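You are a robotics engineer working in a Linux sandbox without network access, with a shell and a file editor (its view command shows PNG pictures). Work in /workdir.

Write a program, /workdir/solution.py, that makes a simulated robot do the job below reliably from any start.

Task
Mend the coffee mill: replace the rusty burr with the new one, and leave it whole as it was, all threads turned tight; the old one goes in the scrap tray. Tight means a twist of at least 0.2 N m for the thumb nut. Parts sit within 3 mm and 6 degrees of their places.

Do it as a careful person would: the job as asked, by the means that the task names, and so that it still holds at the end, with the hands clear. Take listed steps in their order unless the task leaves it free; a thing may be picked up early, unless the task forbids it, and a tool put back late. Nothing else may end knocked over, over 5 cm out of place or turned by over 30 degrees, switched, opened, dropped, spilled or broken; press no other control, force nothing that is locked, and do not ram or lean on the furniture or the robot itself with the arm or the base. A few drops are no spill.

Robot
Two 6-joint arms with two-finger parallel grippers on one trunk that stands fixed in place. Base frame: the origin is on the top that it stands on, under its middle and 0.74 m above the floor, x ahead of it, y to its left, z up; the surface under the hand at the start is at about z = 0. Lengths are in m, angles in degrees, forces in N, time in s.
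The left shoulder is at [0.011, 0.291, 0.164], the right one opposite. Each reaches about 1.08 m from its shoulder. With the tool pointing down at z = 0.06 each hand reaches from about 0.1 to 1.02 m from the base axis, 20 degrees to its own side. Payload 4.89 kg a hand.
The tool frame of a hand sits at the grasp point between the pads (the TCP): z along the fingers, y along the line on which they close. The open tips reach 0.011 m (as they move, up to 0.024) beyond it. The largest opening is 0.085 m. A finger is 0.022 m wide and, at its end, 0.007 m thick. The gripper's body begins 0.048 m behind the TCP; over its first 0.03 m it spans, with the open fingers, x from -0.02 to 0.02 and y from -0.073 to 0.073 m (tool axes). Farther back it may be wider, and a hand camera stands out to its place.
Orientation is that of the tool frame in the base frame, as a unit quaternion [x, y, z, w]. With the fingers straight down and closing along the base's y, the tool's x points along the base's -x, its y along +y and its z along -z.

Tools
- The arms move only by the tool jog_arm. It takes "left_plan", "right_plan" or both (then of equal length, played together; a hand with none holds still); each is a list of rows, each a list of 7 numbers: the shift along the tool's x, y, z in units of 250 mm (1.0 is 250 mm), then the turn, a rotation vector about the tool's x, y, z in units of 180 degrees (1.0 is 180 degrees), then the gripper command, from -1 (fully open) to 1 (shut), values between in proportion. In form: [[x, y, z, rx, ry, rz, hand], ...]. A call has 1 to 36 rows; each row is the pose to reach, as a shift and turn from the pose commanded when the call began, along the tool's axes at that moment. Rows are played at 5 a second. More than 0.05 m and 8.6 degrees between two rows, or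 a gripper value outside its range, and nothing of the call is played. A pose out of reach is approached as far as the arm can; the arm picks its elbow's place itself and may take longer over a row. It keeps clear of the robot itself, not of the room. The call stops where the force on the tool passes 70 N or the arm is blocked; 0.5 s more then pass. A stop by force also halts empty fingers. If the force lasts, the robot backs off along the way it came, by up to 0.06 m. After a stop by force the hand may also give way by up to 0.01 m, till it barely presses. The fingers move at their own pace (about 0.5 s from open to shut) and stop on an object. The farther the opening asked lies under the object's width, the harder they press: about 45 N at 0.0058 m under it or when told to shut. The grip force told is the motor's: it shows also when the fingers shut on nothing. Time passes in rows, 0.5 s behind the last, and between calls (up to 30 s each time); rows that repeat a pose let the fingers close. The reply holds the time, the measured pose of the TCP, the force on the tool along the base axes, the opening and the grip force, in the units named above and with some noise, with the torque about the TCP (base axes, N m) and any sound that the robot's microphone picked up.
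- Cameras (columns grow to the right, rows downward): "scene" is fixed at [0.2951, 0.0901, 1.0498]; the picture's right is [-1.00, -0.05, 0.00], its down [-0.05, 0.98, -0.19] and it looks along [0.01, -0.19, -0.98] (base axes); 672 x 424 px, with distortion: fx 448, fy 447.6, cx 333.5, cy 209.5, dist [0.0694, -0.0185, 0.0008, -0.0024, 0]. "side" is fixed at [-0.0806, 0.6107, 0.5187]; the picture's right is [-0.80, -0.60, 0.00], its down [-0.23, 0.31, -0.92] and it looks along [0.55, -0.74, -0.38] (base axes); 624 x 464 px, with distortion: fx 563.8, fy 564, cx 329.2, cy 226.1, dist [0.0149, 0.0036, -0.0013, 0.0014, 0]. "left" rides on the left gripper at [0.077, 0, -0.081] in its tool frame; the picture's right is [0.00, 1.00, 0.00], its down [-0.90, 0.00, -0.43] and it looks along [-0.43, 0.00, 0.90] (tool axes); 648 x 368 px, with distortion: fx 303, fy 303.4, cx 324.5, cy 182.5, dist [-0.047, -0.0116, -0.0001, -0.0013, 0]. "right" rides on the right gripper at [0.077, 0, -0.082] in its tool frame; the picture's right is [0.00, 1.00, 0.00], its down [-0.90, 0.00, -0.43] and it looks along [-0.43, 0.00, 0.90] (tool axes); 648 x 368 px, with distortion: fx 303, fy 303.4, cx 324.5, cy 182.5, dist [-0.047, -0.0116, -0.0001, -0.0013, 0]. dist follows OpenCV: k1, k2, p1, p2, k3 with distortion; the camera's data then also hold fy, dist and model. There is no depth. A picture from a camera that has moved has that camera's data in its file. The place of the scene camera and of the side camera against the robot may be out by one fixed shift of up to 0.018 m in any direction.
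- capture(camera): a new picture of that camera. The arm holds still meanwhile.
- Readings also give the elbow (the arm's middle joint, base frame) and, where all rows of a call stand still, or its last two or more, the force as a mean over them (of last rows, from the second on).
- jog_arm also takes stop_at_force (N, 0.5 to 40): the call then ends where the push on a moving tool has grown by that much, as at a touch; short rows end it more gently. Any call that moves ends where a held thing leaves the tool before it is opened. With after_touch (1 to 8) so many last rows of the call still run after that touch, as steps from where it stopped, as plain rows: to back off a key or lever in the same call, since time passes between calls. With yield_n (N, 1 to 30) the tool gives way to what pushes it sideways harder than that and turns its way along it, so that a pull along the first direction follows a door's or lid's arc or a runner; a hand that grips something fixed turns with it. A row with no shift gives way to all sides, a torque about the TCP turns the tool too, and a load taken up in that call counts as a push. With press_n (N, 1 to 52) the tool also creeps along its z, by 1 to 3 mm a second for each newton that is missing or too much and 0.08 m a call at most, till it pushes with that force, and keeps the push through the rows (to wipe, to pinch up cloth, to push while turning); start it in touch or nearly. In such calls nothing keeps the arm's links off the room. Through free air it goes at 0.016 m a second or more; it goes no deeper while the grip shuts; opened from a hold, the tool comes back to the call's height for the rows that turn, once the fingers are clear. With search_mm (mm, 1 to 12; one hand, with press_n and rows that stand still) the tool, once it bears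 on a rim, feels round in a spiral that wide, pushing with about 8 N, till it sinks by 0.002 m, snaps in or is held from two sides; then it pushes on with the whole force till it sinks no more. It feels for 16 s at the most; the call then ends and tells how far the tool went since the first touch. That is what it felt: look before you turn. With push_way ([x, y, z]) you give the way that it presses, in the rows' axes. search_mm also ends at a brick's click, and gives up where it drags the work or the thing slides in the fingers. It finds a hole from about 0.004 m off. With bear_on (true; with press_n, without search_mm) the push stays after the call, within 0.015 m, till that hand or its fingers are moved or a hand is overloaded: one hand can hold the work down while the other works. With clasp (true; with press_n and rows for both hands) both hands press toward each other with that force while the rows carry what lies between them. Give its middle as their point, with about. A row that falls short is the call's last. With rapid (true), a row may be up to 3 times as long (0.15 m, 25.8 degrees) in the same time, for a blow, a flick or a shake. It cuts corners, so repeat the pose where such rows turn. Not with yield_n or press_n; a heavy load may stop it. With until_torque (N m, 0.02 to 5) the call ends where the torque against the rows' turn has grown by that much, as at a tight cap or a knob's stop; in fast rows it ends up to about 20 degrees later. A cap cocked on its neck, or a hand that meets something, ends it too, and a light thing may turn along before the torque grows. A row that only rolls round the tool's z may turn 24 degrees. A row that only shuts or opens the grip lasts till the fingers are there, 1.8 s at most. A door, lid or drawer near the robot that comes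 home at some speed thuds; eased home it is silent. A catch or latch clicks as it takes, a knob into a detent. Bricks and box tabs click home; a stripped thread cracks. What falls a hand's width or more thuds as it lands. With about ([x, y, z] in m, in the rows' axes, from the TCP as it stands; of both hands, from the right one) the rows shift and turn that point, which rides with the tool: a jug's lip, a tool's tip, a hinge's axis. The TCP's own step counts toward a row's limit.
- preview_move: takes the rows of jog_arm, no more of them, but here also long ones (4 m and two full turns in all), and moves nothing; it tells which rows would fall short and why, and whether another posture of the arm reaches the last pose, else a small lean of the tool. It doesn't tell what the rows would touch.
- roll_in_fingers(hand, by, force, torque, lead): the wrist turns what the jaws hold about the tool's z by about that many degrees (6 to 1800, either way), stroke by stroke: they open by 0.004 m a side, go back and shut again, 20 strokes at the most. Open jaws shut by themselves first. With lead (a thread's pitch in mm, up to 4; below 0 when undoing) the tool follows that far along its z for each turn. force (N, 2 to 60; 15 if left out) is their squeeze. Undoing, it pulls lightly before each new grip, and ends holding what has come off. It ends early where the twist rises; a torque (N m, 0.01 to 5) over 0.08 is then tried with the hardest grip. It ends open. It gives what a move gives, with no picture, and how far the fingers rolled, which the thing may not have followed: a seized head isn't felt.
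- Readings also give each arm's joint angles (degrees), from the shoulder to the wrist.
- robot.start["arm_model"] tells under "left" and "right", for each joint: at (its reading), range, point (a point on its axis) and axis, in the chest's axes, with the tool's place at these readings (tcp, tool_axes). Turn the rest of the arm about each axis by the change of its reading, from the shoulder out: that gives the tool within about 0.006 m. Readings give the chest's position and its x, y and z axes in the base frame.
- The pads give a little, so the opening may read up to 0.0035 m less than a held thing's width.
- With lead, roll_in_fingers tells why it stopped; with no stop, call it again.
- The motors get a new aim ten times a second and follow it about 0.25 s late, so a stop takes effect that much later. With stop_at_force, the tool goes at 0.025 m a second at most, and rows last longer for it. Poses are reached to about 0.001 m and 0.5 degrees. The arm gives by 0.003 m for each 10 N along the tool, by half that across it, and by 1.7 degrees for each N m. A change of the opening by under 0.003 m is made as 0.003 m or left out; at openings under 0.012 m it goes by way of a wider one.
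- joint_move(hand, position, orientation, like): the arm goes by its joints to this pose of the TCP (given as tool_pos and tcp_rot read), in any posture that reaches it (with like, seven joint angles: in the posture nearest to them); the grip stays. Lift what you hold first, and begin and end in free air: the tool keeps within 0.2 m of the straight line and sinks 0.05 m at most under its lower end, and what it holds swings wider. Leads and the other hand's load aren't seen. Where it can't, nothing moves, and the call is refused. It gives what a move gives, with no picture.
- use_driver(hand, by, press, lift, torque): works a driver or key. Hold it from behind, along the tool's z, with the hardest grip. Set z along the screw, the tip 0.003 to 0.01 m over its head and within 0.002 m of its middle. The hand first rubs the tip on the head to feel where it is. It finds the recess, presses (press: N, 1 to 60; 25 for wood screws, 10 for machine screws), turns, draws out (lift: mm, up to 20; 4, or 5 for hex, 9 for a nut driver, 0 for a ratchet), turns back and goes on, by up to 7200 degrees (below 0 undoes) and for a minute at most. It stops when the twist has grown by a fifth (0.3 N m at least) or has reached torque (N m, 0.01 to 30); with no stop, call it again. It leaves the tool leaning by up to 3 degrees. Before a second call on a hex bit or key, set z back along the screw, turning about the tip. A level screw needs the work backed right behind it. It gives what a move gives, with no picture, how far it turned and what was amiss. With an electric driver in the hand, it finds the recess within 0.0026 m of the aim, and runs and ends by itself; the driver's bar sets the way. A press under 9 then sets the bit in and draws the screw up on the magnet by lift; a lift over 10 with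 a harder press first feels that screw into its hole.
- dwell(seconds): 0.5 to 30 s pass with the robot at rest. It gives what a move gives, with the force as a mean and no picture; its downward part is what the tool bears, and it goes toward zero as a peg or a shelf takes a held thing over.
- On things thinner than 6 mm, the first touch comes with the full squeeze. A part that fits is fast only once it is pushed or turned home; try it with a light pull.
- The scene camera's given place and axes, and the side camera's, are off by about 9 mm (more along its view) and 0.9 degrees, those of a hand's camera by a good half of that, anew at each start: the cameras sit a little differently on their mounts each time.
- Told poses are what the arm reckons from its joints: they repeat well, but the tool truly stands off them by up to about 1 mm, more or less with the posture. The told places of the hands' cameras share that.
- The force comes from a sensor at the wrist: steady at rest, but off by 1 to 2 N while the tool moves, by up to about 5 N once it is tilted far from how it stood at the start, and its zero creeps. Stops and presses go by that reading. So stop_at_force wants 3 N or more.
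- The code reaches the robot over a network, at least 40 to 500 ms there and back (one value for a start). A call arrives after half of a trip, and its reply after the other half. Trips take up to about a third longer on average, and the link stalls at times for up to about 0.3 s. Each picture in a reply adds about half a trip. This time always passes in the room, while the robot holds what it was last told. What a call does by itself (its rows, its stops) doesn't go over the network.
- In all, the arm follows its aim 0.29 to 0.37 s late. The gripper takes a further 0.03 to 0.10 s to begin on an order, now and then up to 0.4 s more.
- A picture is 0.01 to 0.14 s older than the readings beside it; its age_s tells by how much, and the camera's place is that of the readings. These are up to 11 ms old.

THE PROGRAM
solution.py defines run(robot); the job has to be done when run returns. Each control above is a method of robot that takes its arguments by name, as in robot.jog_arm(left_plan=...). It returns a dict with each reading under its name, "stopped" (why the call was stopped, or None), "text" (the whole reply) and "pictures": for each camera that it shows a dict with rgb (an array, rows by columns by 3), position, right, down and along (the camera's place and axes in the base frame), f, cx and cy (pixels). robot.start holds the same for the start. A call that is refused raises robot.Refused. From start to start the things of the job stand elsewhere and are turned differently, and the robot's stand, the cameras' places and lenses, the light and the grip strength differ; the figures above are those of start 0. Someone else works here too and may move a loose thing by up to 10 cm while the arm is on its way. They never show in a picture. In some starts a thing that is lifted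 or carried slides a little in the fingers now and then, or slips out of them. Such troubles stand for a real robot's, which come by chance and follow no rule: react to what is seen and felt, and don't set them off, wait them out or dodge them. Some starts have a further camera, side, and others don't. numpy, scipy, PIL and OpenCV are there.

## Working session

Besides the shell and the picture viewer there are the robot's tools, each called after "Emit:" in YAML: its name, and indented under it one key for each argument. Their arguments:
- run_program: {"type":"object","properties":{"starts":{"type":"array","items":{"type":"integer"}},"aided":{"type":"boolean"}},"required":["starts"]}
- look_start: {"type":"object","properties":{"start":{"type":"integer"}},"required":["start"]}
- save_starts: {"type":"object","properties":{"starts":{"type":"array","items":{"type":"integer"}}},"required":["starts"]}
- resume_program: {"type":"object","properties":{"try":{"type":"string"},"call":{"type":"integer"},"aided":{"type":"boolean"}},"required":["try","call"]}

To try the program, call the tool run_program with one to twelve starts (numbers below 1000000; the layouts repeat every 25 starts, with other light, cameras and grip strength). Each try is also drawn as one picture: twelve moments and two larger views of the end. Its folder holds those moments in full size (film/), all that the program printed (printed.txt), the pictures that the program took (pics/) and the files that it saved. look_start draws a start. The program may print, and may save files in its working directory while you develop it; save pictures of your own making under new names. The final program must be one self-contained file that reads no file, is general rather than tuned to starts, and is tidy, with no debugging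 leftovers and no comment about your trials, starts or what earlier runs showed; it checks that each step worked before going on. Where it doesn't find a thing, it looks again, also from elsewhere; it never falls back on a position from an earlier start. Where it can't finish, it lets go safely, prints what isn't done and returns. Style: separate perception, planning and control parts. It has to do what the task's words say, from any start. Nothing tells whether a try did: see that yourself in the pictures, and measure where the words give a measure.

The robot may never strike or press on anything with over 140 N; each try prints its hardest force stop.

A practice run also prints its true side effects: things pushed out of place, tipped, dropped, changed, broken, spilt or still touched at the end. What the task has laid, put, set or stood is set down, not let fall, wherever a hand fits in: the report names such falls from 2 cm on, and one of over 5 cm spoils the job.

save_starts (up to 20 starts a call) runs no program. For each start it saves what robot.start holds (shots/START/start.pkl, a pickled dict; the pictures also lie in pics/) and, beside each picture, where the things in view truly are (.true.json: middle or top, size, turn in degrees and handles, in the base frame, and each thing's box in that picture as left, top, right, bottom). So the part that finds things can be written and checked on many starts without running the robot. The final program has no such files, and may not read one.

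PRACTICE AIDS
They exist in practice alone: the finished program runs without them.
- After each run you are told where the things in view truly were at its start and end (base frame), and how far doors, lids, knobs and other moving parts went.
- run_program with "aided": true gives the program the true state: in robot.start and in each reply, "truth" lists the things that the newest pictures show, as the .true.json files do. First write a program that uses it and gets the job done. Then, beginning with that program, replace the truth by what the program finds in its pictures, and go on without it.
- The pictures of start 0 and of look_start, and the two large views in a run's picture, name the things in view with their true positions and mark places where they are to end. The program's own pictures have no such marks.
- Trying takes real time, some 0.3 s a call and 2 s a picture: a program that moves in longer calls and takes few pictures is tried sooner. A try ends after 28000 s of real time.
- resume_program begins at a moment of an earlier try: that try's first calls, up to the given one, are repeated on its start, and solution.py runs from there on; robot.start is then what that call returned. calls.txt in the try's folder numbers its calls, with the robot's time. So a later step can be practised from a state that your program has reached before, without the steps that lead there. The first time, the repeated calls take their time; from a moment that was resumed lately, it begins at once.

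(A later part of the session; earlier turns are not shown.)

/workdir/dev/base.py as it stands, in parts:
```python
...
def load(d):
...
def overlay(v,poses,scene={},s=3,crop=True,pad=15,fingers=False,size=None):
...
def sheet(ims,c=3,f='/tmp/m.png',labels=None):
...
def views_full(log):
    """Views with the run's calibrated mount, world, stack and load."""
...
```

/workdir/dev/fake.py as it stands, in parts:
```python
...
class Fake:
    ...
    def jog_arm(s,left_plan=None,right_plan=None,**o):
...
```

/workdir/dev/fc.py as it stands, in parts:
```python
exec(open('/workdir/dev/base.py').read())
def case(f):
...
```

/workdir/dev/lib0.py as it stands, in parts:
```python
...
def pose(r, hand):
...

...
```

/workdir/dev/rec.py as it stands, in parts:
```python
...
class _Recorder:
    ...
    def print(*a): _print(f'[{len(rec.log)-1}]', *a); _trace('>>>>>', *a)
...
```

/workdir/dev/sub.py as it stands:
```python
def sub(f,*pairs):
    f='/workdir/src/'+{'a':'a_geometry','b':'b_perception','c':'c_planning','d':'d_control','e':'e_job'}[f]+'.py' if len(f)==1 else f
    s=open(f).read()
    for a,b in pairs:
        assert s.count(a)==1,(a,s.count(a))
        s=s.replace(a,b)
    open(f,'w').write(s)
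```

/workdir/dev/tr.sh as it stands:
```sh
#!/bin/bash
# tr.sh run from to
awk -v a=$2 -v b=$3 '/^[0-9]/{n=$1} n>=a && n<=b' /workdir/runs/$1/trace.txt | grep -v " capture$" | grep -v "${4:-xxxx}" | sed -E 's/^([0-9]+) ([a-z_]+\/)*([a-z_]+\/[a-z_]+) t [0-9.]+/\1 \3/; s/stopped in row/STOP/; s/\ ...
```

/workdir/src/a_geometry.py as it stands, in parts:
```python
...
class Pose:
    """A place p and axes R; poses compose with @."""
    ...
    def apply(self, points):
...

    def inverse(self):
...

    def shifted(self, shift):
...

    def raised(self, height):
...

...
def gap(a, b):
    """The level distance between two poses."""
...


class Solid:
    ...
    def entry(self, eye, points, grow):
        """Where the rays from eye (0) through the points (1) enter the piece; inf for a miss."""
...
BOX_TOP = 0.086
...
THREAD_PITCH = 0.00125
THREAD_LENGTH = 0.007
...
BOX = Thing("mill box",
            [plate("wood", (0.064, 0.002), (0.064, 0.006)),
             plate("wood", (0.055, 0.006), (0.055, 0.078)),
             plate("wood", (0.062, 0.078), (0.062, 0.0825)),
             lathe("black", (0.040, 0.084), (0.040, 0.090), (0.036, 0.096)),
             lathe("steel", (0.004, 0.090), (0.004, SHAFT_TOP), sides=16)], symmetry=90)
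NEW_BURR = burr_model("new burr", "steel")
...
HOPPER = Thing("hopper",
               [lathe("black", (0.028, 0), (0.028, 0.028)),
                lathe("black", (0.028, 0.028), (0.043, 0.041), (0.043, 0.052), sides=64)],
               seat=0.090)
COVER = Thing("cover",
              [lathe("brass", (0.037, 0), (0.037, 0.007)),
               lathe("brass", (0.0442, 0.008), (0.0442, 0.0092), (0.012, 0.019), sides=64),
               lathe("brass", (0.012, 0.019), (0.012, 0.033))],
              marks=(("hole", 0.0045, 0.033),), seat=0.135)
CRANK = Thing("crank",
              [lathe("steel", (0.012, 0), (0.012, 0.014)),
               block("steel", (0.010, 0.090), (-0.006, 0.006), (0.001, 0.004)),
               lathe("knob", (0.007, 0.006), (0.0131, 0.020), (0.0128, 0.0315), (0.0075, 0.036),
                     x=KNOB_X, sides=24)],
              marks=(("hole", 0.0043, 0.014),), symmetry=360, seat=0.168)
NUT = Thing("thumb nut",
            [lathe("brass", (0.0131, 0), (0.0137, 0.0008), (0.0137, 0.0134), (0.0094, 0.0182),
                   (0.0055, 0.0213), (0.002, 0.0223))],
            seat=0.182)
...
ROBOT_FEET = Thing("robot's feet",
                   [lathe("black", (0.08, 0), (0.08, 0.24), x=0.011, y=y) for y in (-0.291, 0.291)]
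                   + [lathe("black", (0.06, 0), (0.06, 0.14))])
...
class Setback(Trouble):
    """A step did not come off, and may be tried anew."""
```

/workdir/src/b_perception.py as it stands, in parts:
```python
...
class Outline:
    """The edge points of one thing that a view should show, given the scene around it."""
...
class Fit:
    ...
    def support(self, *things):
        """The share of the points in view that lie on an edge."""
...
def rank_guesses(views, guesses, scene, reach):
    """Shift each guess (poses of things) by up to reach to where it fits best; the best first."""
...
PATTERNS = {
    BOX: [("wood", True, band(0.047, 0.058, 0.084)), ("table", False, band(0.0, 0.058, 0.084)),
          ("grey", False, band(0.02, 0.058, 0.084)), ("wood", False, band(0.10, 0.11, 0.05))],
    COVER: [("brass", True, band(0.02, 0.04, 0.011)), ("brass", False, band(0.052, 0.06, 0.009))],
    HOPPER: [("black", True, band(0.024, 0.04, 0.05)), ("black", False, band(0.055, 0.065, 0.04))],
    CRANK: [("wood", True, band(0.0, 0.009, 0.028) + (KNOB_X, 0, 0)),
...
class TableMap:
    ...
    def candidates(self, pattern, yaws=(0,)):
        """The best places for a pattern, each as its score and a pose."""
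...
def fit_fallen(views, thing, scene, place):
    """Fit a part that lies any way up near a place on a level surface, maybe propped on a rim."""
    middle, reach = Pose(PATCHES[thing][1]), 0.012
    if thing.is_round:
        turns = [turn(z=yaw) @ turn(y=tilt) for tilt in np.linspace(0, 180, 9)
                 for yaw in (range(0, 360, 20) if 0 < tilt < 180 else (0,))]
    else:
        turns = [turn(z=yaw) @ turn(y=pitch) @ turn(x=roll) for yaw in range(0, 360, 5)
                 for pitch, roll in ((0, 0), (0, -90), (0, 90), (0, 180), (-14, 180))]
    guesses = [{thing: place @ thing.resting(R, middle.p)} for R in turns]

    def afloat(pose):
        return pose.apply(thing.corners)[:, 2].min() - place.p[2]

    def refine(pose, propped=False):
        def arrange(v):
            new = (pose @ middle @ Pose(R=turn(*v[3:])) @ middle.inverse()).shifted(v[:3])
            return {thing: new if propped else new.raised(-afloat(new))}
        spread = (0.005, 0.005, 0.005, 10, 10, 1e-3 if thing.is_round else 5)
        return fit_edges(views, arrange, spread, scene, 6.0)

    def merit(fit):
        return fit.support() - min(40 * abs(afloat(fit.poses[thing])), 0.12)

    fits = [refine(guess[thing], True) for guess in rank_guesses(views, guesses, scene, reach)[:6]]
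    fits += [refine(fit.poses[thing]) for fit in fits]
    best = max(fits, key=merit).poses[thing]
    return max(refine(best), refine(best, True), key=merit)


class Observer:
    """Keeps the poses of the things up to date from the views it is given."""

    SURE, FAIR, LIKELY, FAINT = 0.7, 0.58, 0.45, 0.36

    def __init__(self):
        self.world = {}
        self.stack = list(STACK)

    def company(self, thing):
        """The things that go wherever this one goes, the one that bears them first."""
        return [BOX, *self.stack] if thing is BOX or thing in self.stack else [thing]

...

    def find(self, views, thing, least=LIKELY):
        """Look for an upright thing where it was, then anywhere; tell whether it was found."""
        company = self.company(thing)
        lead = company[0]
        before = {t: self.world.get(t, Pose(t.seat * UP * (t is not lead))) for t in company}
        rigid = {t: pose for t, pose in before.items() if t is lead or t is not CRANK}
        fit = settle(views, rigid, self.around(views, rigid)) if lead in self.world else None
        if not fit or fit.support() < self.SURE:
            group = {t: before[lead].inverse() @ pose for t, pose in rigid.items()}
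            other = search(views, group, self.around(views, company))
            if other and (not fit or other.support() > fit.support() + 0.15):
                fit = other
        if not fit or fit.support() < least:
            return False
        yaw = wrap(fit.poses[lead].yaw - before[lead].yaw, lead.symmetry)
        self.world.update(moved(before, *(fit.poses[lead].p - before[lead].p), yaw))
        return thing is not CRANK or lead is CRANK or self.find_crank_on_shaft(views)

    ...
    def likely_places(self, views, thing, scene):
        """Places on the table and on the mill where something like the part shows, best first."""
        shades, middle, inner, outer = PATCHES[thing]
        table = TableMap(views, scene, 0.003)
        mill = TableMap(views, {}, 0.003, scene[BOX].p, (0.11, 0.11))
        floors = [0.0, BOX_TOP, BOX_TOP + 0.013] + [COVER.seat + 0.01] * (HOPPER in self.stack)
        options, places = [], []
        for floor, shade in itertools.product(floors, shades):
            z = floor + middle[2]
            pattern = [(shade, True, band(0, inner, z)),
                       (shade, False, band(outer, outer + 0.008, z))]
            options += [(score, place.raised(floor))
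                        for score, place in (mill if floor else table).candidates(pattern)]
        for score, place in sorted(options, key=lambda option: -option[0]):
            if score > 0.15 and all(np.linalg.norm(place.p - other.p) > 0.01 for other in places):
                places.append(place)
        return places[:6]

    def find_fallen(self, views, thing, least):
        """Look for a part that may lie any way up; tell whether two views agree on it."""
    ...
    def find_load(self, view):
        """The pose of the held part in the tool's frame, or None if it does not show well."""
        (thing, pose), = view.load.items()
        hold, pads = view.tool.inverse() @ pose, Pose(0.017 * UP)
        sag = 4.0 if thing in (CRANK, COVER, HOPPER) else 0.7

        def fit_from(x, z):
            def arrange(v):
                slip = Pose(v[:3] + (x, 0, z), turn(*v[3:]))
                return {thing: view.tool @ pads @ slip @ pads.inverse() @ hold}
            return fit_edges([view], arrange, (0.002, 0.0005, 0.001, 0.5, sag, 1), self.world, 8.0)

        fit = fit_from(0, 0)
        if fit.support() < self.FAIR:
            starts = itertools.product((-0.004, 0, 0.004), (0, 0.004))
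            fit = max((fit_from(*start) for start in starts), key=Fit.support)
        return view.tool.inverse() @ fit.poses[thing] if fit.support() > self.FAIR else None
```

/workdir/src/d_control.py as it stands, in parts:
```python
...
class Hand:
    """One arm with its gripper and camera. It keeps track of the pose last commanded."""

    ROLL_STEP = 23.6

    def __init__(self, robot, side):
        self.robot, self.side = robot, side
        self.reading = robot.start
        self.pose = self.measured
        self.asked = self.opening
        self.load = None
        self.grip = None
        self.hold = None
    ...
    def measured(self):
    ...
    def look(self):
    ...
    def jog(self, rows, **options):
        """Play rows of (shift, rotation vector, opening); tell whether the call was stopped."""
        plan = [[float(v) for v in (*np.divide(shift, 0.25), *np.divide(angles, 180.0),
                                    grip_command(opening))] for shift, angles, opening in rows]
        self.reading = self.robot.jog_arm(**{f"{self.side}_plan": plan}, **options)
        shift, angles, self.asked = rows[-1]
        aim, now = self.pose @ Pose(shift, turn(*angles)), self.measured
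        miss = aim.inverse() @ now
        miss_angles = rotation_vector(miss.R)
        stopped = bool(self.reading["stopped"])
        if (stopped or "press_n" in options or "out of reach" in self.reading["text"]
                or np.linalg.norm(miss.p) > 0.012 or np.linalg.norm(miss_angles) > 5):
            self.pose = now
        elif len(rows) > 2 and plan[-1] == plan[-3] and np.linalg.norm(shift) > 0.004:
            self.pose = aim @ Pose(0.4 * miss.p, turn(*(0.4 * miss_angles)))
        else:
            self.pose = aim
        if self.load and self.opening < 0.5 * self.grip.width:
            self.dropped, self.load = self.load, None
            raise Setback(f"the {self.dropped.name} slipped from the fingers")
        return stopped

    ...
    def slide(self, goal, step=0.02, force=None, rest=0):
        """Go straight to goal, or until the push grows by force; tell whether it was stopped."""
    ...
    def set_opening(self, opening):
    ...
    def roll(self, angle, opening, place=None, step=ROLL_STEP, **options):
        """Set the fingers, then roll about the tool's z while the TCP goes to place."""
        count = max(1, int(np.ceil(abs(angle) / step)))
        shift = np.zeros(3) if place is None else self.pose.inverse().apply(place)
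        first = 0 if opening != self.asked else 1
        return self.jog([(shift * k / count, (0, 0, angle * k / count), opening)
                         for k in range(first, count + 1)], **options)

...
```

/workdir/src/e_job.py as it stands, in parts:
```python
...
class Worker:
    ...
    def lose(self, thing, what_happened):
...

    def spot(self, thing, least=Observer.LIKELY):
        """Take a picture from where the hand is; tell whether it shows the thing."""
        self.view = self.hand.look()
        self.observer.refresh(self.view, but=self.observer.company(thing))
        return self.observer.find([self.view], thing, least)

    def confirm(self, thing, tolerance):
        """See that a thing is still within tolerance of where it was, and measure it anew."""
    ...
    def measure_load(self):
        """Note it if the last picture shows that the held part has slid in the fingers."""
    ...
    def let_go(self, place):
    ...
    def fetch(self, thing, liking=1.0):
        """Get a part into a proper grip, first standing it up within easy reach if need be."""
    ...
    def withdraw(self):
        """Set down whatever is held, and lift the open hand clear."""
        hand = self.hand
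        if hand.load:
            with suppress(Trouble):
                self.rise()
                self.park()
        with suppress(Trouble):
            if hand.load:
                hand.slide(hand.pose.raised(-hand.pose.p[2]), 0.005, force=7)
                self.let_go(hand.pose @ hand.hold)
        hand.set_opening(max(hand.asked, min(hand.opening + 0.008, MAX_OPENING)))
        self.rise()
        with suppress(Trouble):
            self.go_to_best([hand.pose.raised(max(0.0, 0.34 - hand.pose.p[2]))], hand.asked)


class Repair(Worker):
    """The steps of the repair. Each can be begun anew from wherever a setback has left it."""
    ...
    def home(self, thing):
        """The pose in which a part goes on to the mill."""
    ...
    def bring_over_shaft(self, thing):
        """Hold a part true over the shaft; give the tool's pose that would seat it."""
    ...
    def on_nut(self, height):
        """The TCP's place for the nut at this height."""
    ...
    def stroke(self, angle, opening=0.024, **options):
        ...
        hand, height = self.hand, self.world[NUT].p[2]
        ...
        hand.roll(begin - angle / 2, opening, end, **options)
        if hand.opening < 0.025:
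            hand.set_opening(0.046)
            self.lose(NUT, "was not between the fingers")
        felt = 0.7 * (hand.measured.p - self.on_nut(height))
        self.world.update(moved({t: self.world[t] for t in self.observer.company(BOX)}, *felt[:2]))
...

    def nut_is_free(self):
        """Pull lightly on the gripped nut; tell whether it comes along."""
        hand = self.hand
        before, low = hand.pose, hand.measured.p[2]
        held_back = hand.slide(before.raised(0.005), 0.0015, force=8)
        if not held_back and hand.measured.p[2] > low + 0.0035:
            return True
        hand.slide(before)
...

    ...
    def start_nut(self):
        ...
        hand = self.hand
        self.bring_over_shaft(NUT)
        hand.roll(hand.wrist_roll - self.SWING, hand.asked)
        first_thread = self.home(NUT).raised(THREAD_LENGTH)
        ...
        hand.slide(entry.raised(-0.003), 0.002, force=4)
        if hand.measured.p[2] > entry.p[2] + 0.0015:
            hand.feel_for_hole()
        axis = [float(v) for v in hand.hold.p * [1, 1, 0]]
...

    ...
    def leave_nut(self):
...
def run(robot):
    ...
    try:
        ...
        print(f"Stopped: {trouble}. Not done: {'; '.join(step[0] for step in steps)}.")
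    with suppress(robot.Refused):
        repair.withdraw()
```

```bash
cd /workdir; python3 - <<'E'
exec(open('/workdir/dev/sub.py').read())
sub('a',('x=0.011, y=y) for y in (-0.291, 0.291)]','x=0.06, y=y) for y in (-0.42, 0.42)]'))
sub('b',('''    fits = [refine(guess[thing], True) for guess in rank_guesses(views, guesses, scene, reach)[:6]]
''','''    ranked = [guess[thing] for guess in rank_guesses(views, guesses, scene, reach)]
    upright = next(pose for pose in ranked if pose.tilt < 1)
    fits = [refine(pose, True) for pose in (*ranked[:6], upright)]
'''),
('''    SURE, FAIR, LIKELY, FAINT = 0.7, 0.58, 0.45, 0.36
''','''    SURE, FAIR, LIKELY, FAINT, DIM = 0.7, 0.58, 0.45, 0.36, 0.3     # shares of an outline
'''),
('''    def find(self, views, thing, least=LIKELY):
        """Look for an upright thing where it was, then anywhere; tell whether it was found."""
''','''    def find(self, views, thing, least=DIM):
        """Look for an upright thing where it was, then anywhere; tell whether it was found.

        A dim outline counts only at the very place where the thing was seen before.
        """
'''),
('''        if not fit or fit.support() < least:
            return False
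        yaw = wrap''','''        in_place = fit and lead in self.world and gap(fit.poses[lead], before[lead]) < 0.0025
        if not fit or fit.support() < (least if in_place else max(least, self.LIKELY)):
            return False
        yaw = wrap'''),
('''        options, places = [], []
''','''        options, places = table.candidates(PATTERNS[thing]) if thing.is_round else [], []
'''),
('''        fit = fit_from(0, 0)
        if fit.support() < self.FAIR:
            starts = itertools.product((-0.004, 0, 0.004), (0, 0.004))
            fit = max((fit_from(*start) for start in starts), key=Fit.support)
''','''        if len(Outline(view, thing, {**self.world, **view.load}).points) < 18:
            return None
        fit = fit_from(0, 0)
        if fit.support() < self.FAIR:
            starts = itertools.product((-0.004, 0, 0.004), (0, 0.004))
            other = max((fit_from(*start) for start in starts), key=Fit.support)
            if other.support() > fit.support() + 0.1:
                fit = other
'''))
sub('e',('def spot(self, thing, least=Observer.LIKELY):','def spot(self, thing, least=Observer.DIM):'),
('''        if hand.opening < 0.025:
            hand.set_opening(0.046)
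            self.lose(NUT, "was not between the fingers")
''','''        if hand.opening < 0.025:
            self.feel_for_nut()
'''),
('''    def nut_is_free(self):
''','''    def feel_for_nut(self):
        """If the fingers shut on nothing, either the mill has moved or the nut is off it."""
        self.hand.set_opening(0.016)
        if self.hand.opening < 0.021:
            self.leave_nut()
            self.confirm(BOX, 0.005)
            self.stack.remove(NUT)
            self.world[NUT] = self.world[BOX]
            self.lose(NUT, "is not on the shaft")

    def nut_is_free(self):
'''),
('''        held_back = hand.slide(before.raised(0.005), 0.0015, force=8)
        if not held_back and hand.measured.p[2] > low + 0.0035:
''','''        held_back = hand.slide(before.raised(0.006), 0.0015, force=8)
        if not held_back and hand.measured.p[2] > low + 0.002:
'''),
('''        self.bring_over_shaft(NUT)
        hand.roll''','''        self.fetch(NUT)
        self.view = hand.look()
        self.measure_load()
        self.bring_over_shaft(NUT)
        hand.roll'''),
('''        if hand.measured.p[2] > entry.p[2] + 0.0015:
''','''        if hand.measured.p[2] > min(entry.p[2], self.on_nut(first_thread.p[2])[2]) + 0.0015:
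'''))
E
cat > /tmp/t.py <<'E'
exec(open('/workdir/dev/base.py').read())
V=views_full(load('020_start220'))
v=V[123]; o=Observer(); o.world.update(v.world); o.stack[:]=v.stack; print(o.find([v],NEW_BURR),o.world[NEW_BURR].p)
print(o.find_fallen([V[125],V[127],V[129]],NEW_BURR,0.45),o.world[NEW_BURR].p,o.world[NEW_BURR].tilt)
print(o.find_fallen([V[137],V[139],V[141]],NEW_BURR,0.36),o.world[NEW_BURR].p,o.world[NEW_BURR].tilt)
sheet([overlay(V[c],{ROBOT_FEET:Pose()},s=1,crop=False) for c in (129,137,141,135)],2)
E
python3 /tmp/t.py; grep -h "start_nut/slide.*stopped" runs/019*/trace.txt runs/02*/trace.txt | sed -E 's/.* l \[[-0-9.]+, [-0-9.]+, ([0-9.]+)\].*/\1/' | sort | tr '\n' ' '; grep -h "start_nut/feel" runs/01[5-9]*/trace.txt runs/02*/trace.txt | sed -E 's/.* l (\[[^]]*\]).* q6 /\1 /' | cut -c1-250
```

```text
True [ 0.0469 -0.2407  0.    ]
True [ 0.0465 -0.2398  0.0002] 0.0
True [ 0.0529 -0.2421  0.0041] 13.08387324387147
0.2144 0.2147 0.2147 0.2149 0.215 0.2151 0.2152 0.2153 0.216 0.216 0.2161 0.2164 0.2167 0.2169 0.2171 0.2175 0.2176 0.2178 0.2179 0.2179 0.2182 0.2183 0.2223 [0.2004, -0.1808, 0.2154] 165.5 the left tool went since the first touch: [0.0, 0.0006, -0.0022] stopped in row 3 (left hand): it sank and bears again, or is held from two sides; the commanded pose is now th
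[0.2853, -0.2351, 0.2147] 165.8 the left tool went since the first touch: [0.0015, -0.0003, -0.0029] stopped in row 3 (left hand): it sank and bears again, or is held from two sides; the commanded pose is now th
[0.3014, -0.1264, 0.2147] 165.8 the left tool went since the first touch: [-0.0006, 0.0022, -0.0029] stopped in row 3 (left hand): it sank and bears again, or is held from two sides; the commanded pose is now th
[0.2687, -0.1548, 0.2156] 165.7 the left tool went since the first touch: [-0.0002, 0.0022, -0.0028] stopped in row 3 (left hand): it sank and bears again, or is held from two sides; the commanded pose is now th
[0.3482, -0.0855, 0.215] 166.3 the left tool went since the first touch: [-0.0022, 0.0015, -0.0029] stopped in row 3 (left hand): it sank and bears again, or is held from two sides; the commanded pose is now th
[0.274, -0.1474, 0.215] 166.0 the left tool went since the first touch: [0.0013, -0.0007, -0.0028] stopped in row 3 (left hand): it sank and bears again, or is held from two sides; the commanded pose is now th
[0.1882, -0.1413, 0.2148] 166.4 the left tool went since the first touch: [0.0012, -0.0016, -0.0028] stopped in row 3 (left hand): it sank and bears again, or is held from two sides; the commanded pose is now th
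[0.2397, -0.247, 0.2143] 166.0 the left tool went since the first touch: [-0.0007, 0.0005, 0.0001] stopped in row 3 (left hand): it sank and bears again, or is held from two sides; the commanded pose is now th
[0.3852, -0.1819, 0.2174] 166.1 the left tool went since the first touch: [-0.0001, 0.0001, 0.0] stopped in row 3 (left hand): it sank and bears again, or is held from two sides; the commanded pose is now th
[0.2896, -0.1376, 0.2183] 167.1 the left tool went since the first touch: [-0.0001, 0.0006, -0.0001]
[0.1829, -0.1224, 0.2175] 166.0 the left tool went since the first touch: [-0.0007, 0.0025, -0.0029] stopped in row 3 (left hand): it sank and bears again, or is held from two sides; the commanded pose is now th
[0.4355, -0.1306, 0.2149] 164.0 the left tool went since the first touch: [-0.0006, 0.0028, -0.0028] stopped in row 3 (left hand): it sank and bears again, or is held from two sides; the commanded pose is now th
[0.2725, -0.1483, 0.2152] 166.1 the left tool went since the first touch: [0.0023, -0.0011, -0.0029] stopped in row 3 (left hand): it sank and bears again, or is held from two sides; the commanded pose is now th
[0.3628, -0.0785, 0.215] 166.3 the left tool went since the first touch: [0.0021, 0.0004, -0.0029] stopped in row 3 (left hand): it sank and bears again, or is held from two sides; the commanded pose is now th
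[0.3805, -0.0922, 0.2159] 166.5 the left tool went since the first touch: [-0.0003, 0.0014, -0.0029] stopped in row 3 (left hand): it sank and bears again, or is held from two sides; the commanded pose is now th
[0.3858, -0.1808, 0.2153] 165.5 the left tool went since the first touch: [0.0, 0.0, 0.0] stopped in row 3 (left hand): it sank and bears again, or is held from two sides; the commanded pose is now th
[0.3153, -0.0852, 0.2142] 165.9 the left tool went since the first touch: [-0.0006, 0.001, -0.0004] stopped in row 3 (left hand): it sank and bears again, or is held from two sides; the commanded pose is now th
[0.3882, -0.0391, 0.215] 165.6 the left tool went since the first touch: [0.0022, -0.0013, -0.0029] stopped in row 3 (left hand): it sank and bears again, or is held from two sides; the commanded pose is now th
[0.381, -0.0922, 0.2143] 166.4 the left tool went since the first touch: [-0.0002, 0.0013, -0.003] stopped in row 3 (left hand): it sank and bears again, or is held from two sides; the commanded pose is now th
[0.3161, -0.0839, 0.2148] 166.4 the left tool went since the first touch: [-0.0012, -0.0018, -0.0028] stopped in row 3 (left hand): it sank and bears again, or is held from two sides; the commanded pose is now th
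[0.3767, -0.0132, 0.2156] 165.6 the left tool went since the first touch: [-0.0006, -0.0004, -0.0019] stopped in row 3 (left hand): it sank and bears again, or is held from two sides; the commanded pose is now th
[0.2895, -0.1364, 0.2194] 165.9 the left tool went since the first touch: [0.0008, -0.0014, -0.0029] stopped in row 3 (left hand): it sank and bears again, or is held from two sides; the commanded pose is now th
[0.3623, -0.0754, 0.2153] 165.7 the left tool went since the first touch: [-0.0009, 0.0005, 0.0002] stopped in row 3 (left hand): it sank and bears again, or is held from two sides; the commanded pose is now th
[0.3878, -0.0384, 0.2144] 165.8 the left tool went since the first touch: [-0.0007, 0.0023, -0.0028] stopped in row 3 (left hand): it sank and bears again, or is held from two sides; the commanded pose is now th
[0.1845, -0.1237, 0.2152] 165.8 the left tool went since the first touch: [0.001, -0.0007, -0.0023] stopped in row 3 (left hand): it sank and bears again, or is held from two sides; the commanded pose is now th
[0.2003, -0.1805, 0.2181] 166.0 the left tool went since the first touch: [-0.0001, 0.0, 0.0] stopped in row 3 (left hand): it sank and bears again, or is held from two sides; the commanded pose is now th
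[0.4356, -0.1324, 0.2143] 165.7 the left tool went since the first touch: [0.0003, 0.001, -0.0022] stopped in row 3 (left hand): it sank and bears again, or is held from two sides; the commanded pose is now th
[0.1455, -0.0626, 0.2148] 166.2 the left tool went since the first touch: [-0.0009, 0.0004, 0.0001] stopped in row 3 (left hand): it sank and bears again, or is held from two sides; the commanded pose is now th
[0.2644, -0.1128, 0.2152] 165.5 the left tool went since the first touch: [0.0002, 0.0014, -0.003] stopped in row 3 (left hand): it sank and bears again, or is held from two sides; the commanded pose is now th
[0.2402, -0.0463, 0.215] 165.6 the left tool went since the first touch: [-0.0014, 0.0005, -0.0028] stopped in row 3 (left hand): it sank and bears again, or is held from two sides; the commanded pose is now th
[0.2076, -0.0728, 0.2149] 165.8 the left tool went since the first touch: [-0.0007, 0.0004, 0.0001] stopped in row 3 (left hand): it sank and bears again, or is held from two sides; the commanded pose is now th
```

View /tmp/m.png

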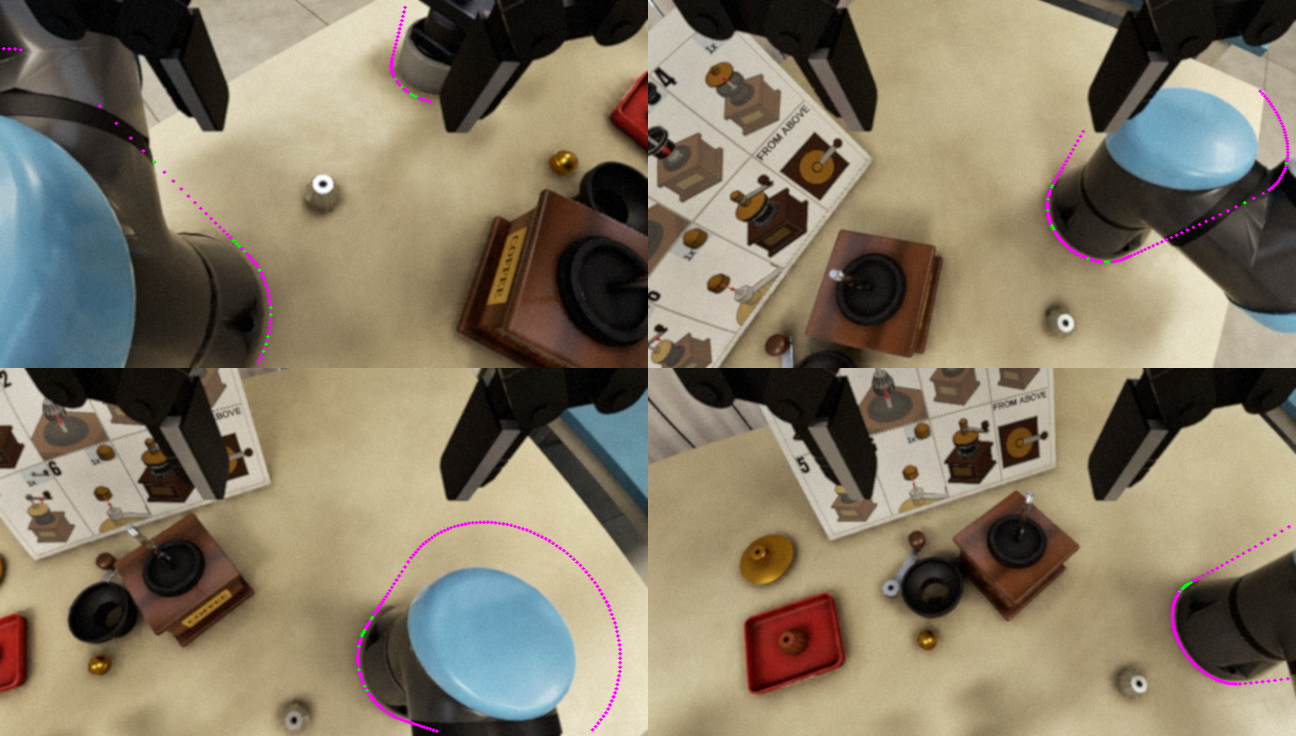

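```bash
cd /workdir; cat > dev/nutoff.py <<'E'

_ONCE = [1]
_sn = Repair.start_nut
def _start_nut(self):
    if not _ONCE: return _sn(self)
    hand = self.hand
    self.bring_over_shaft(NUT); _ONCE.pop()
    first = self.home(NUT).raised(THREAD_LENGTH)
    hand.slide(hand.pose.shifted(first.p - (hand.pose @ hand.hold).p + 0.006 * hand.pose.R[:, 0]), 0.003, force=4)
    print('HARNESS nut off')
    self.let_go(first.raised(-THREAD_PITCH)); self.stack.append(NUT)
Repair.start_nut = _start_nut
E
export OMP_NUM_THREADS=1; python3 dev/fake.py "range(0,25,6)" "[1]" 0.02 0.005 q | cut -c1-300; dev/build.sh src/e_job.py dev/rec.py dev/nutoff.py; (python3 dev/fc.py 0 > /tmp/o3.txt 2>&1 &)
```

```text
5 of 5
2210 solution.py
```

Emit:
run_program:
  starts: [220,221,224]
  aided: true

```text
start 220: the program ran to its end; ended at 583 s after 268 calls; force stops 0; side effects: none; picture: runs/021_start220/film.png
truly, at the start (base frame, m): coffee mill box middle [0.269, -0.154, 0.096], turned -69.0 degrees; new burr middle [0.048, -0.24, 0.014], turned -161.0 degrees; mill hopper middle [0.269, -0.154, 0.116], turned -69.0 degrees; hopper cover middle [0.269, -0.154, 0.152], turned -69.0 degrees; mill crank middle [0.283, -0.193, 0.186], turned -69.0 degrees; thumb nut middle [0.269, -0.154, 0.193], turned -69.0 degrees; scrap tray top [0.26, 0.18, 0.004], turned -90.0 degrees; leaflet middle [0.511, -0.101, 0.133], turned -88.0 degrees
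truly, at the end (base frame, m): coffee mill box middle [0.268, -0.152, 0.096], turned -69.0 degrees; new burr middle [0.268, -0.152, 0.104], turned -125.0 degrees; mill hopper middle [0.267, -0.152, 0.116], turned -73.0 degrees; hopper cover middle [0.268, -0.153, 0.151], turned -68.0 degrees; mill crank middle [0.284, -0.191, 0.186], turned -68.0 degrees; thumb nut middle [0.268, -0.152, 0.193], turned -108.0 degrees; rusty burr middle [0.259, 0.181, 0.018], turned 90.0 degrees; scrap tray top [0.26, 0.18, 0.004], turned -90.0 degrees; scrap tray middle [0.26, 0.18, 0.011], turned -90.0 degrees
[174] HARNESS nut off
[181] Trying again: the thumb nut is not on the shaft.
[266] The mill is mended.

start 221: the program ran to its end; ended at 363 s after 182 calls; force stops 0; side effects: none; picture: runs/021_start221/film.png
truly, at the start (base frame, m): coffee mill box middle [0.347, -0.085, 0.096], turned -83.0 degrees; new burr middle [0.22, -0.196, 0.014], turned 112.0 degrees; mill hopper middle [0.347, -0.085, 0.116], turned -83.0 degrees; hopper cover middle [0.347, -0.085, 0.152], turned -83.0 degrees; mill crank middle [0.352, -0.126, 0.186], turned -83.0 degrees; thumb nut middle [0.347, -0.085, 0.193], turned -83.0 degrees; scrap tray top [0.31, 0.23, 0.004], turned -90.0 degrees; leaflet middle [0.636, -0.003, 0.133], turned -79.0 degrees
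truly, at the end (base frame, m): coffee mill box middle [0.347, -0.085, 0.096], turned -83.0 degrees; new burr middle [0.347, -0.085, 0.104], turned 117.0 degrees; mill hopper middle [0.346, -0.086, 0.116], turned -84.0 degrees; hopper cover middle [0.347, -0.085, 0.152], turned -83.0 degrees; mill crank middle [0.355, -0.127, 0.183], turned -79.0 degrees; thumb nut middle [0.415, -0.452, 0.013], turned -49.0 degrees; rusty burr middle [0.31, 0.23, 0.018], turned -120.0 degrees; scrap tray top [0.31, 0.23, 0.004], turned -90.0 degrees; leaflet middle [0.636, -0.003, 0.133], turned -79.0 degrees
[177] HARNESS nut off
[178] Stopped: row 2 steps farther than a row can; nothing moved. Not done: turn the thumb nut tight; look the work over.

start 224: the program ran to its end; ended at 371 s after 186 calls; force stops 0; side effects: none; picture: runs/021_start224/film.png
truly, at the start (base frame, m): coffee mill box middle [0.274, -0.146, 0.096], turned -114.0 degrees; new burr middle [0.2, -0.285, 0.014], turned 127.0 degrees; mill hopper middle [0.274, -0.146, 0.116], turned -114.0 degrees; hopper cover middle [0.274, -0.146, 0.152], turned -114.0 degrees; mill crank middle [0.257, -0.184, 0.186], turned -114.0 degrees; thumb nut middle [0.274, -0.146, 0.193], turned -114.0 degrees; scrap tray top [0.21, 0.23, 0.004], turned -90.0 degrees; leaflet middle [0.52, -0.152, 0.133], turned -80.0 degrees
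truly, at the end (base frame, m): coffee mill box middle [0.274, -0.146, 0.096], turned -114.0 degrees; new burr middle [0.275, -0.146, 0.104], turned 118.0 degrees; mill hopper middle [0.275, -0.146, 0.116], turned -116.0 degrees; hopper cover middle [0.274, -0.146, 0.152], turned -114.0 degrees; mill crank middle [0.26, -0.186, 0.183], turned -110.0 degrees; thumb nut middle [0.256, -0.2, 0.178], turned -135.0 degrees; rusty burr middle [0.211, 0.231, 0.018], turned -166.0 degrees; scrap tray top [0.21, 0.23, 0.004], turned -90.0 degrees; leaflet middle [0.52, -0.152, 0.133], turned -80.0 degrees
[181] HARNESS nut off
[182] Stopped: row 2 steps farther than a row can; nothing moved. Not done: turn the thumb nut tight; look the work over.
```

```bash
cd /workdir; cat > /tmp/t.py <<'E'
exec(open('/workdir/dev/base.py').read())
R=[]
for d in sorted(glob.glob('runs/019_*')+glob.glob('runs/02*')):
    L=sum([pickle.load(open(f,'rb')) for f in sorted(glob.glob(d+'/log*.pkl'))],[])
    for i,(n,kw,r) in enumerate(L):
        if 'left_plan' in kw:
            P=np.vstack([np.zeros(7),kw['left_plan']]); D=np.diff(P,axis=0)[-1]
            if abs(D[5])*180>8.7 and 'roll' in r['chain']: R.append((np.hypot(*D[:2])*250,abs(D[2])*250,abs(D[5])*180,len(P)-1))
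R=np.array(R); print(R[np.argsort(-R[:,0])[:5]].round(2)); print(R[np.argsort(-R[:,1])[:5]].round(2))
E
python3 /tmp/t.py; tail -3 runs/021_start221/trace.txt | cut -c1-220;  tail -3 runs/021_start224/trace.txt | cut -c1-220; tail -8 runs/021_start224/calls.txt | cut -c1-300; dev/tr.sh 021_start224 181 182; grep -E "^(178|182) " runs/021_start22[14]/trace.txt | grep -o "q6.*"
```

```text
[[ 1.7   0.21 17.8   2.  ]
 [ 1.59  0.13 22.9   2.  ]
 [ 1.06  0.17 15.25  3.  ]
 [ 1.01  0.09 20.3   3.  ]
 [ 0.93  0.   12.2   3.  ]]
[[ 0.16  0.81 15.    2.  ]
 [ 0.02  0.65 20.4   3.  ]
 [ 0.06  0.6  22.7   3.  ]
 [ 0.57  0.5  21.47 10.  ]
 [ 0.04  0.5  15.7   3.  ]]
179 withdraw/set_opening t 359.1 l [0.3461, -0.0893, 0.2173] F [-0.1, -0.2, 0.1] Tz 0.02 w 0.0543 g 0.1 q6 114.4
180 withdraw/rise/slide t 360.7 l [0.3459, -0.0892, 0.2373] F [0.0, -0.4, -0.5] Tz 0.01 w 0.0543 g 0.2 q6 114.4
181 withdraw/go_to_best t 362.5 l [0.3456, -0.0892, 0.3399] F [-0.3, -0.3, -0.8] Tz 0.01 w 0.0543 g 0.1 q6 114.4
183 withdraw/set_opening t 367.4 l [0.2735, -0.1506, 0.2171] F [0.1, 0.7, -0.2] Tz 0.01 w 0.054 g 0.0 q6 122.8
184 withdraw/rise/slide t 368.9 l [0.2727, -0.1503, 0.2377] F [0.3, 0.0, -0.5] Tz -0.01 w 0.054 g 0.0 q6 122.8
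185 withdraw/go_to_best t 370.6 l [0.2726, -0.15, 0.3398] F [0.7, -0.4, -0.4] Tz -0.01 w 0.054 g 0.0 q6 122.8
178 359.5 s jog_arm
179 362.4 s jog_arm
180 362.5 s capture
181 365.2 s jog_arm
182 366.2 s jog_arm
183 367.4 s jog_arm
184 368.9 s jog_arm
185 370.6 s jog_arm
181 _start_nut/slide l [0.2735, -0.1507, 0.2172] F [-0.3, -0.2, 0.0] Tz 0.0 w 0.026 g 42.6 STOP 9 
>>>>> HARNESS nut off
182 let_go/set_opening l [0.2735, -0.1506, 0.2171] F [0.0, 0.2, -0.6] Tz 0.0 w 0.0459 g 0.0
>>>>> Stopped: row 2 steps farther than a row can; nothing moved. Not done: turn the thumb nut tight; look the work over.
q6 114.4
q6 92.8
q6 122.3
```

```bash
cd /workdir; python3 -c "
import cv2
a=cv2.imread('runs/021_start224/film.png'); cv2.imwrite('/tmp/m.png',a[600:])"
```

```text
(no output)
```

View /tmp/m.png

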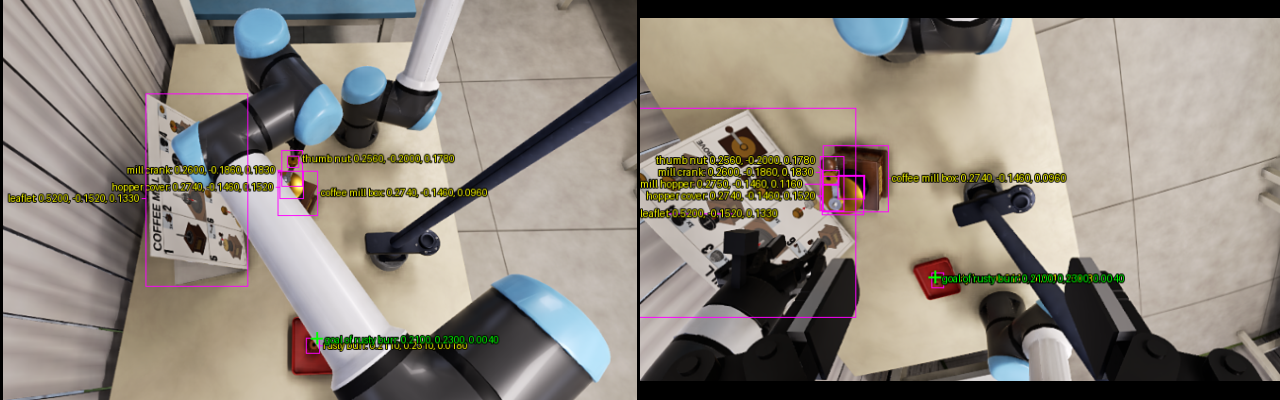

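```bash
cd /workdir; grep -n "count = max(1, int(np.ceil(abs(angle) / step)))" src/d_control.py; python3 - <<'E'
exec(open('/workdir/dev/sub.py').read())
sub('d',('''        count = max(1, int(np.ceil(abs(angle) / step)))
        shift = np.zeros(3) if place is None else self.pose.inverse().apply(place)
''','''        shift = np.zeros(3) if place is None else self.pose.inverse().apply(place)
        count = int(np.ceil(max(1, abs(angle) / step, np.linalg.norm(shift) / self.ROLL_SHIFT)))
'''),
('''    ROLL_STEP = 23.6
''','''    ROLL_STEP, ROLL_SHIFT = 23.6, 0.001     # the most that a rolling row turns and shifts
'''),
('''        self.reading = self.robot.jog_arm(**{f"{self.side}_plan": plan}, **options)
''','''        try:
            self.reading = self.robot.jog_arm(**{f"{self.side}_plan": plan}, **options)
        except self.robot.Refused as refusal:
            raise Setback(f"a move was refused ({refusal})") from refusal
'''))
sub('b',('''        floors = [0.0, BOX_TOP, BOX_TOP + 0.013] + [COVER.seat + 0.01] * (HOPPER in self.stack)
''','''        ledges = {HOPPER: COVER.seat + 0.01, CRANK: CRANK.seat}
        floors = [0.0, BOX_TOP, BOX_TOP + 0.013] + [ledges[t] for t in self.stack if t in ledges]
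'''))
sub('e',('''    with suppress(robot.Refused):
''','''    with suppress(Trouble):
'''))
E
dev/build.sh src/e_job.py dev/rec.py dev/nutoff.py; cut -c1-200 /tmp/o3.txt; pgrep -f fc.py
```

```text
114:        count = max(1, int(np.ceil(abs(angle) / step)))
2214 solution.py
BAD 012_4_116 new burr seen 3 t 90 -> ([1.0, 6.0, 4.0], 55) (0.46 0.43 d7) (0.33 0.19 d276) (0.37 0.33 d123) (0.43 0.33 d133) (0.27 0.10 d169) (0.33 0.14 d215) 10s
BAD 015_7_155 hopper seen 2 t 70 -> ([-0.0, 4.0, -3.0], 71) (0.69 0.44 d6) (0.38 0.22 d379) (0.69 0.44 d6) (0.30 0.21 d379) (0.24 0.12 d436) (0.28 0.22 d429) 9s
BAD 016_26_168 new burr seen 1 t 117 -> ([-404.0, -382.0, 7.0], 63) (0.33 0.07 d606) (0.27 0.07 d459) (0.10 0.00 d295) (0.43 0.39 d556) (0.08 0.05 d337) (0.33 0.05 d485) 9s
BAD 017_24_182 crank seen 2 t 0 -> None (0.81 0.27 d1) (0.27 0.00 d262) (0.17 0.09 d222) (0.18 0.09 d209) (0.31 0.00 d267) (0.25 0.04 d260) 99s
BAD 018_27_116 crank seen 3 t 74 -> None (0.60 0.15 d83) (0.36 0.24 d310) (0.19 0.20 d311) (0.35 0.12 d356) (0.24 0.07 d326) (0.24 0.21 d358) 26s
BAD 018_31_325 crank seen 3 t 179 -> None (0.40 0.32 d240) (0.40 0.20 d206) (0.36 0.25 d206) (0.43 0.23 d236) (0.43 0.00 d191) (0.39 0.25 d183) 25s
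7777
```

Emit:
run_program:
  starts: [221,224,205,213]
  aided: true

```text
start 221: the program ran to its end; ended at 516 s after 247 calls; force stops 0; side effects: none; picture: runs/022_start221/film.png
truly, at the start (base frame, m): coffee mill box middle [0.347, -0.085, 0.096], turned -83.0 degrees; new burr middle [0.22, -0.196, 0.014], turned 112.0 degrees; mill hopper middle [0.347, -0.085, 0.116], turned -83.0 degrees; hopper cover middle [0.347, -0.085, 0.152], turned -83.0 degrees; mill crank middle [0.352, -0.126, 0.186], turned -83.0 degrees; thumb nut middle [0.347, -0.085, 0.193], turned -83.0 degrees; scrap tray top [0.31, 0.23, 0.004], turned -90.0 degrees; leaflet middle [0.636, -0.003, 0.133], turned -79.0 degrees
truly, at the end (base frame, m): coffee mill box middle [0.347, -0.085, 0.096], turned -84.0 degrees; new burr middle [0.347, -0.085, 0.104], turned 117.0 degrees; mill hopper middle [0.346, -0.086, 0.116], turned -84.0 degrees; hopper cover middle [0.347, -0.085, 0.151], turned -84.0 degrees; mill crank middle [0.352, -0.126, 0.186], turned -84.0 degrees; thumb nut middle [0.347, -0.085, 0.193], turned 37.0 degrees; rusty burr middle [0.31, 0.23, 0.018], turned -120.0 degrees; scrap tray top [0.31, 0.23, 0.004], turned -90.0 degrees; scrap tray middle [0.31, 0.23, 0.011], turned -90.0 degrees
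[179] HARNESS nut off
[186] Trying again: the thumb nut is not on the shaft.
[245] The mill is mended.

start 224: the program ran to its end; ended at 489 s after 238 calls; force stops 0; side effects: none; picture: runs/022_start224/film.png
truly, at the start (base frame, m): coffee mill box middle [0.274, -0.146, 0.096], turned -114.0 degrees; new burr middle [0.2, -0.285, 0.014], turned 127.0 degrees; mill hopper middle [0.274, -0.146, 0.116], turned -114.0 degrees; hopper cover middle [0.274, -0.146, 0.152], turned -114.0 degrees; mill crank middle [0.257, -0.184, 0.186], turned -114.0 degrees; thumb nut middle [0.274, -0.146, 0.193], turned -114.0 degrees; scrap tray top [0.21, 0.23, 0.004], turned -90.0 degrees; leaflet middle [0.52, -0.152, 0.133], turned -80.0 degrees
truly, at the end (base frame, m): coffee mill box middle [0.274, -0.145, 0.096], turned -115.0 degrees; new burr middle [0.274, -0.145, 0.104], turned 118.0 degrees; mill hopper middle [0.274, -0.145, 0.116], turned -117.0 degrees; hopper cover middle [0.274, -0.146, 0.151], turned -114.0 degrees; mill crank middle [0.258, -0.184, 0.186], turned -113.0 degrees; thumb nut middle [0.274, -0.145, 0.193], turned 140.0 degrees; rusty burr middle [0.21, 0.231, 0.018], turned -166.0 degrees; scrap tray top [0.21, 0.23, 0.004], turned -90.0 degrees; scrap tray middle [0.21, 0.23, 0.011], turned -90.0 degrees
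[177] HARNESS nut off
[184] Trying again: the thumb nut is not on the shaft.
[236] The mill is mended.

start 205: the program ran to its end; ended at 683 s after 310 calls; force stops 0; side effects: none; picture: runs/022_start205/film.png
truly, at the start (base frame, m): coffee mill box middle [0.377, -0.014, 0.096], turned -94.0 degrees; new burr middle [0.272, -0.3, 0.014], turned 130.0 degrees; mill hopper middle [0.377, -0.014, 0.116], turned -94.0 degrees; hopper cover middle [0.377, -0.014, 0.152], turned -94.0 degrees; mill crank middle [0.374, -0.056, 0.186], turned -94.0 degrees; thumb nut middle [0.377, -0.014, 0.193], turned -94.0 degrees; scrap tray top [0.31, 0.18, 0.004], turned -90.0 degrees; leaflet middle [0.661, -0.068, 0.133], turned -86.0 degrees; scrap tray middle [0.31, 0.18, 0.011], turned -90.0 degrees
truly, at the end (base frame, m): coffee mill box middle [0.378, -0.013, 0.096], turned -94.0 degrees; new burr middle [0.378, -0.013, 0.104], turned 125.0 degrees; mill hopper middle [0.378, -0.012, 0.116], turned -92.0 degrees; hopper cover middle [0.378, -0.013, 0.151], turned -98.0 degrees; mill crank middle [0.377, -0.055, 0.186], turned -92.0 degrees; thumb nut middle [0.378, -0.013, 0.193], turned 21.0 degrees; rusty burr middle [0.311, 0.18, 0.018], turned -179.0 degrees; scrap tray top [0.31, 0.18, 0.004], turned -90.0 degrees; scrap tray middle [0.31, 0.18, 0.011], turned -90.0 degrees
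[180] HARNESS nut off
[187] Trying again: the thumb nut is not on the shaft.
[222] Trying again: the thumb nut slipped from the fingers.
[308] The mill is mended.

start 213: the program ran to its end; ended at 770 s after 342 calls; force stops 0; side effects: none; picture: runs/022_start213/film.png
truly, at the start (base frame, m): coffee mill box middle [0.146, -0.064, 0.096], turned -87.0 degrees; new burr middle [0.303, -0.325, 0.014], turned 66.0 degrees; mill hopper middle [0.146, -0.064, 0.116], turned -87.0 degrees; hopper cover middle [0.146, -0.064, 0.152], turned -87.0 degrees; mill crank middle [0.148, -0.106, 0.186], turned -87.0 degrees; thumb nut middle [0.146, -0.064, 0.193], turned -87.0 degrees; scrap tray top [0.21, 0.18, 0.004], turned -90.0 degrees; leaflet middle [0.458, -0.254, 0.133], turned -94.0 degrees
truly, at the end (base frame, m): coffee mill box middle [0.146, -0.064, 0.096], turned -88.0 degrees; new burr middle [0.146, -0.063, 0.104], turned 156.0 degrees; mill hopper middle [0.147, -0.063, 0.116], turned -88.0 degrees; hopper cover middle [0.146, -0.064, 0.151], turned -67.0 degrees; mill crank middle [0.149, -0.105, 0.186], turned -87.0 degrees; thumb nut middle [0.146, -0.064, 0.193], turned 9.0 degrees; rusty burr middle [0.21, 0.18, 0.018], turned -120.0 degrees; scrap tray top [0.21, 0.18, 0.004], turned -90.0 degrees; scrap tray middle [0.21, 0.18, 0.011], turned -90.0 degrees
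[51] Trying again: the crank has moved.
[53] Trying again: the crank has moved.
[155] Trying again: the cover slipped from the fingers.
[208] HARNESS nut off
[215] Trying again: the thumb nut is not on the shaft.
[340] The mill is mended.
```

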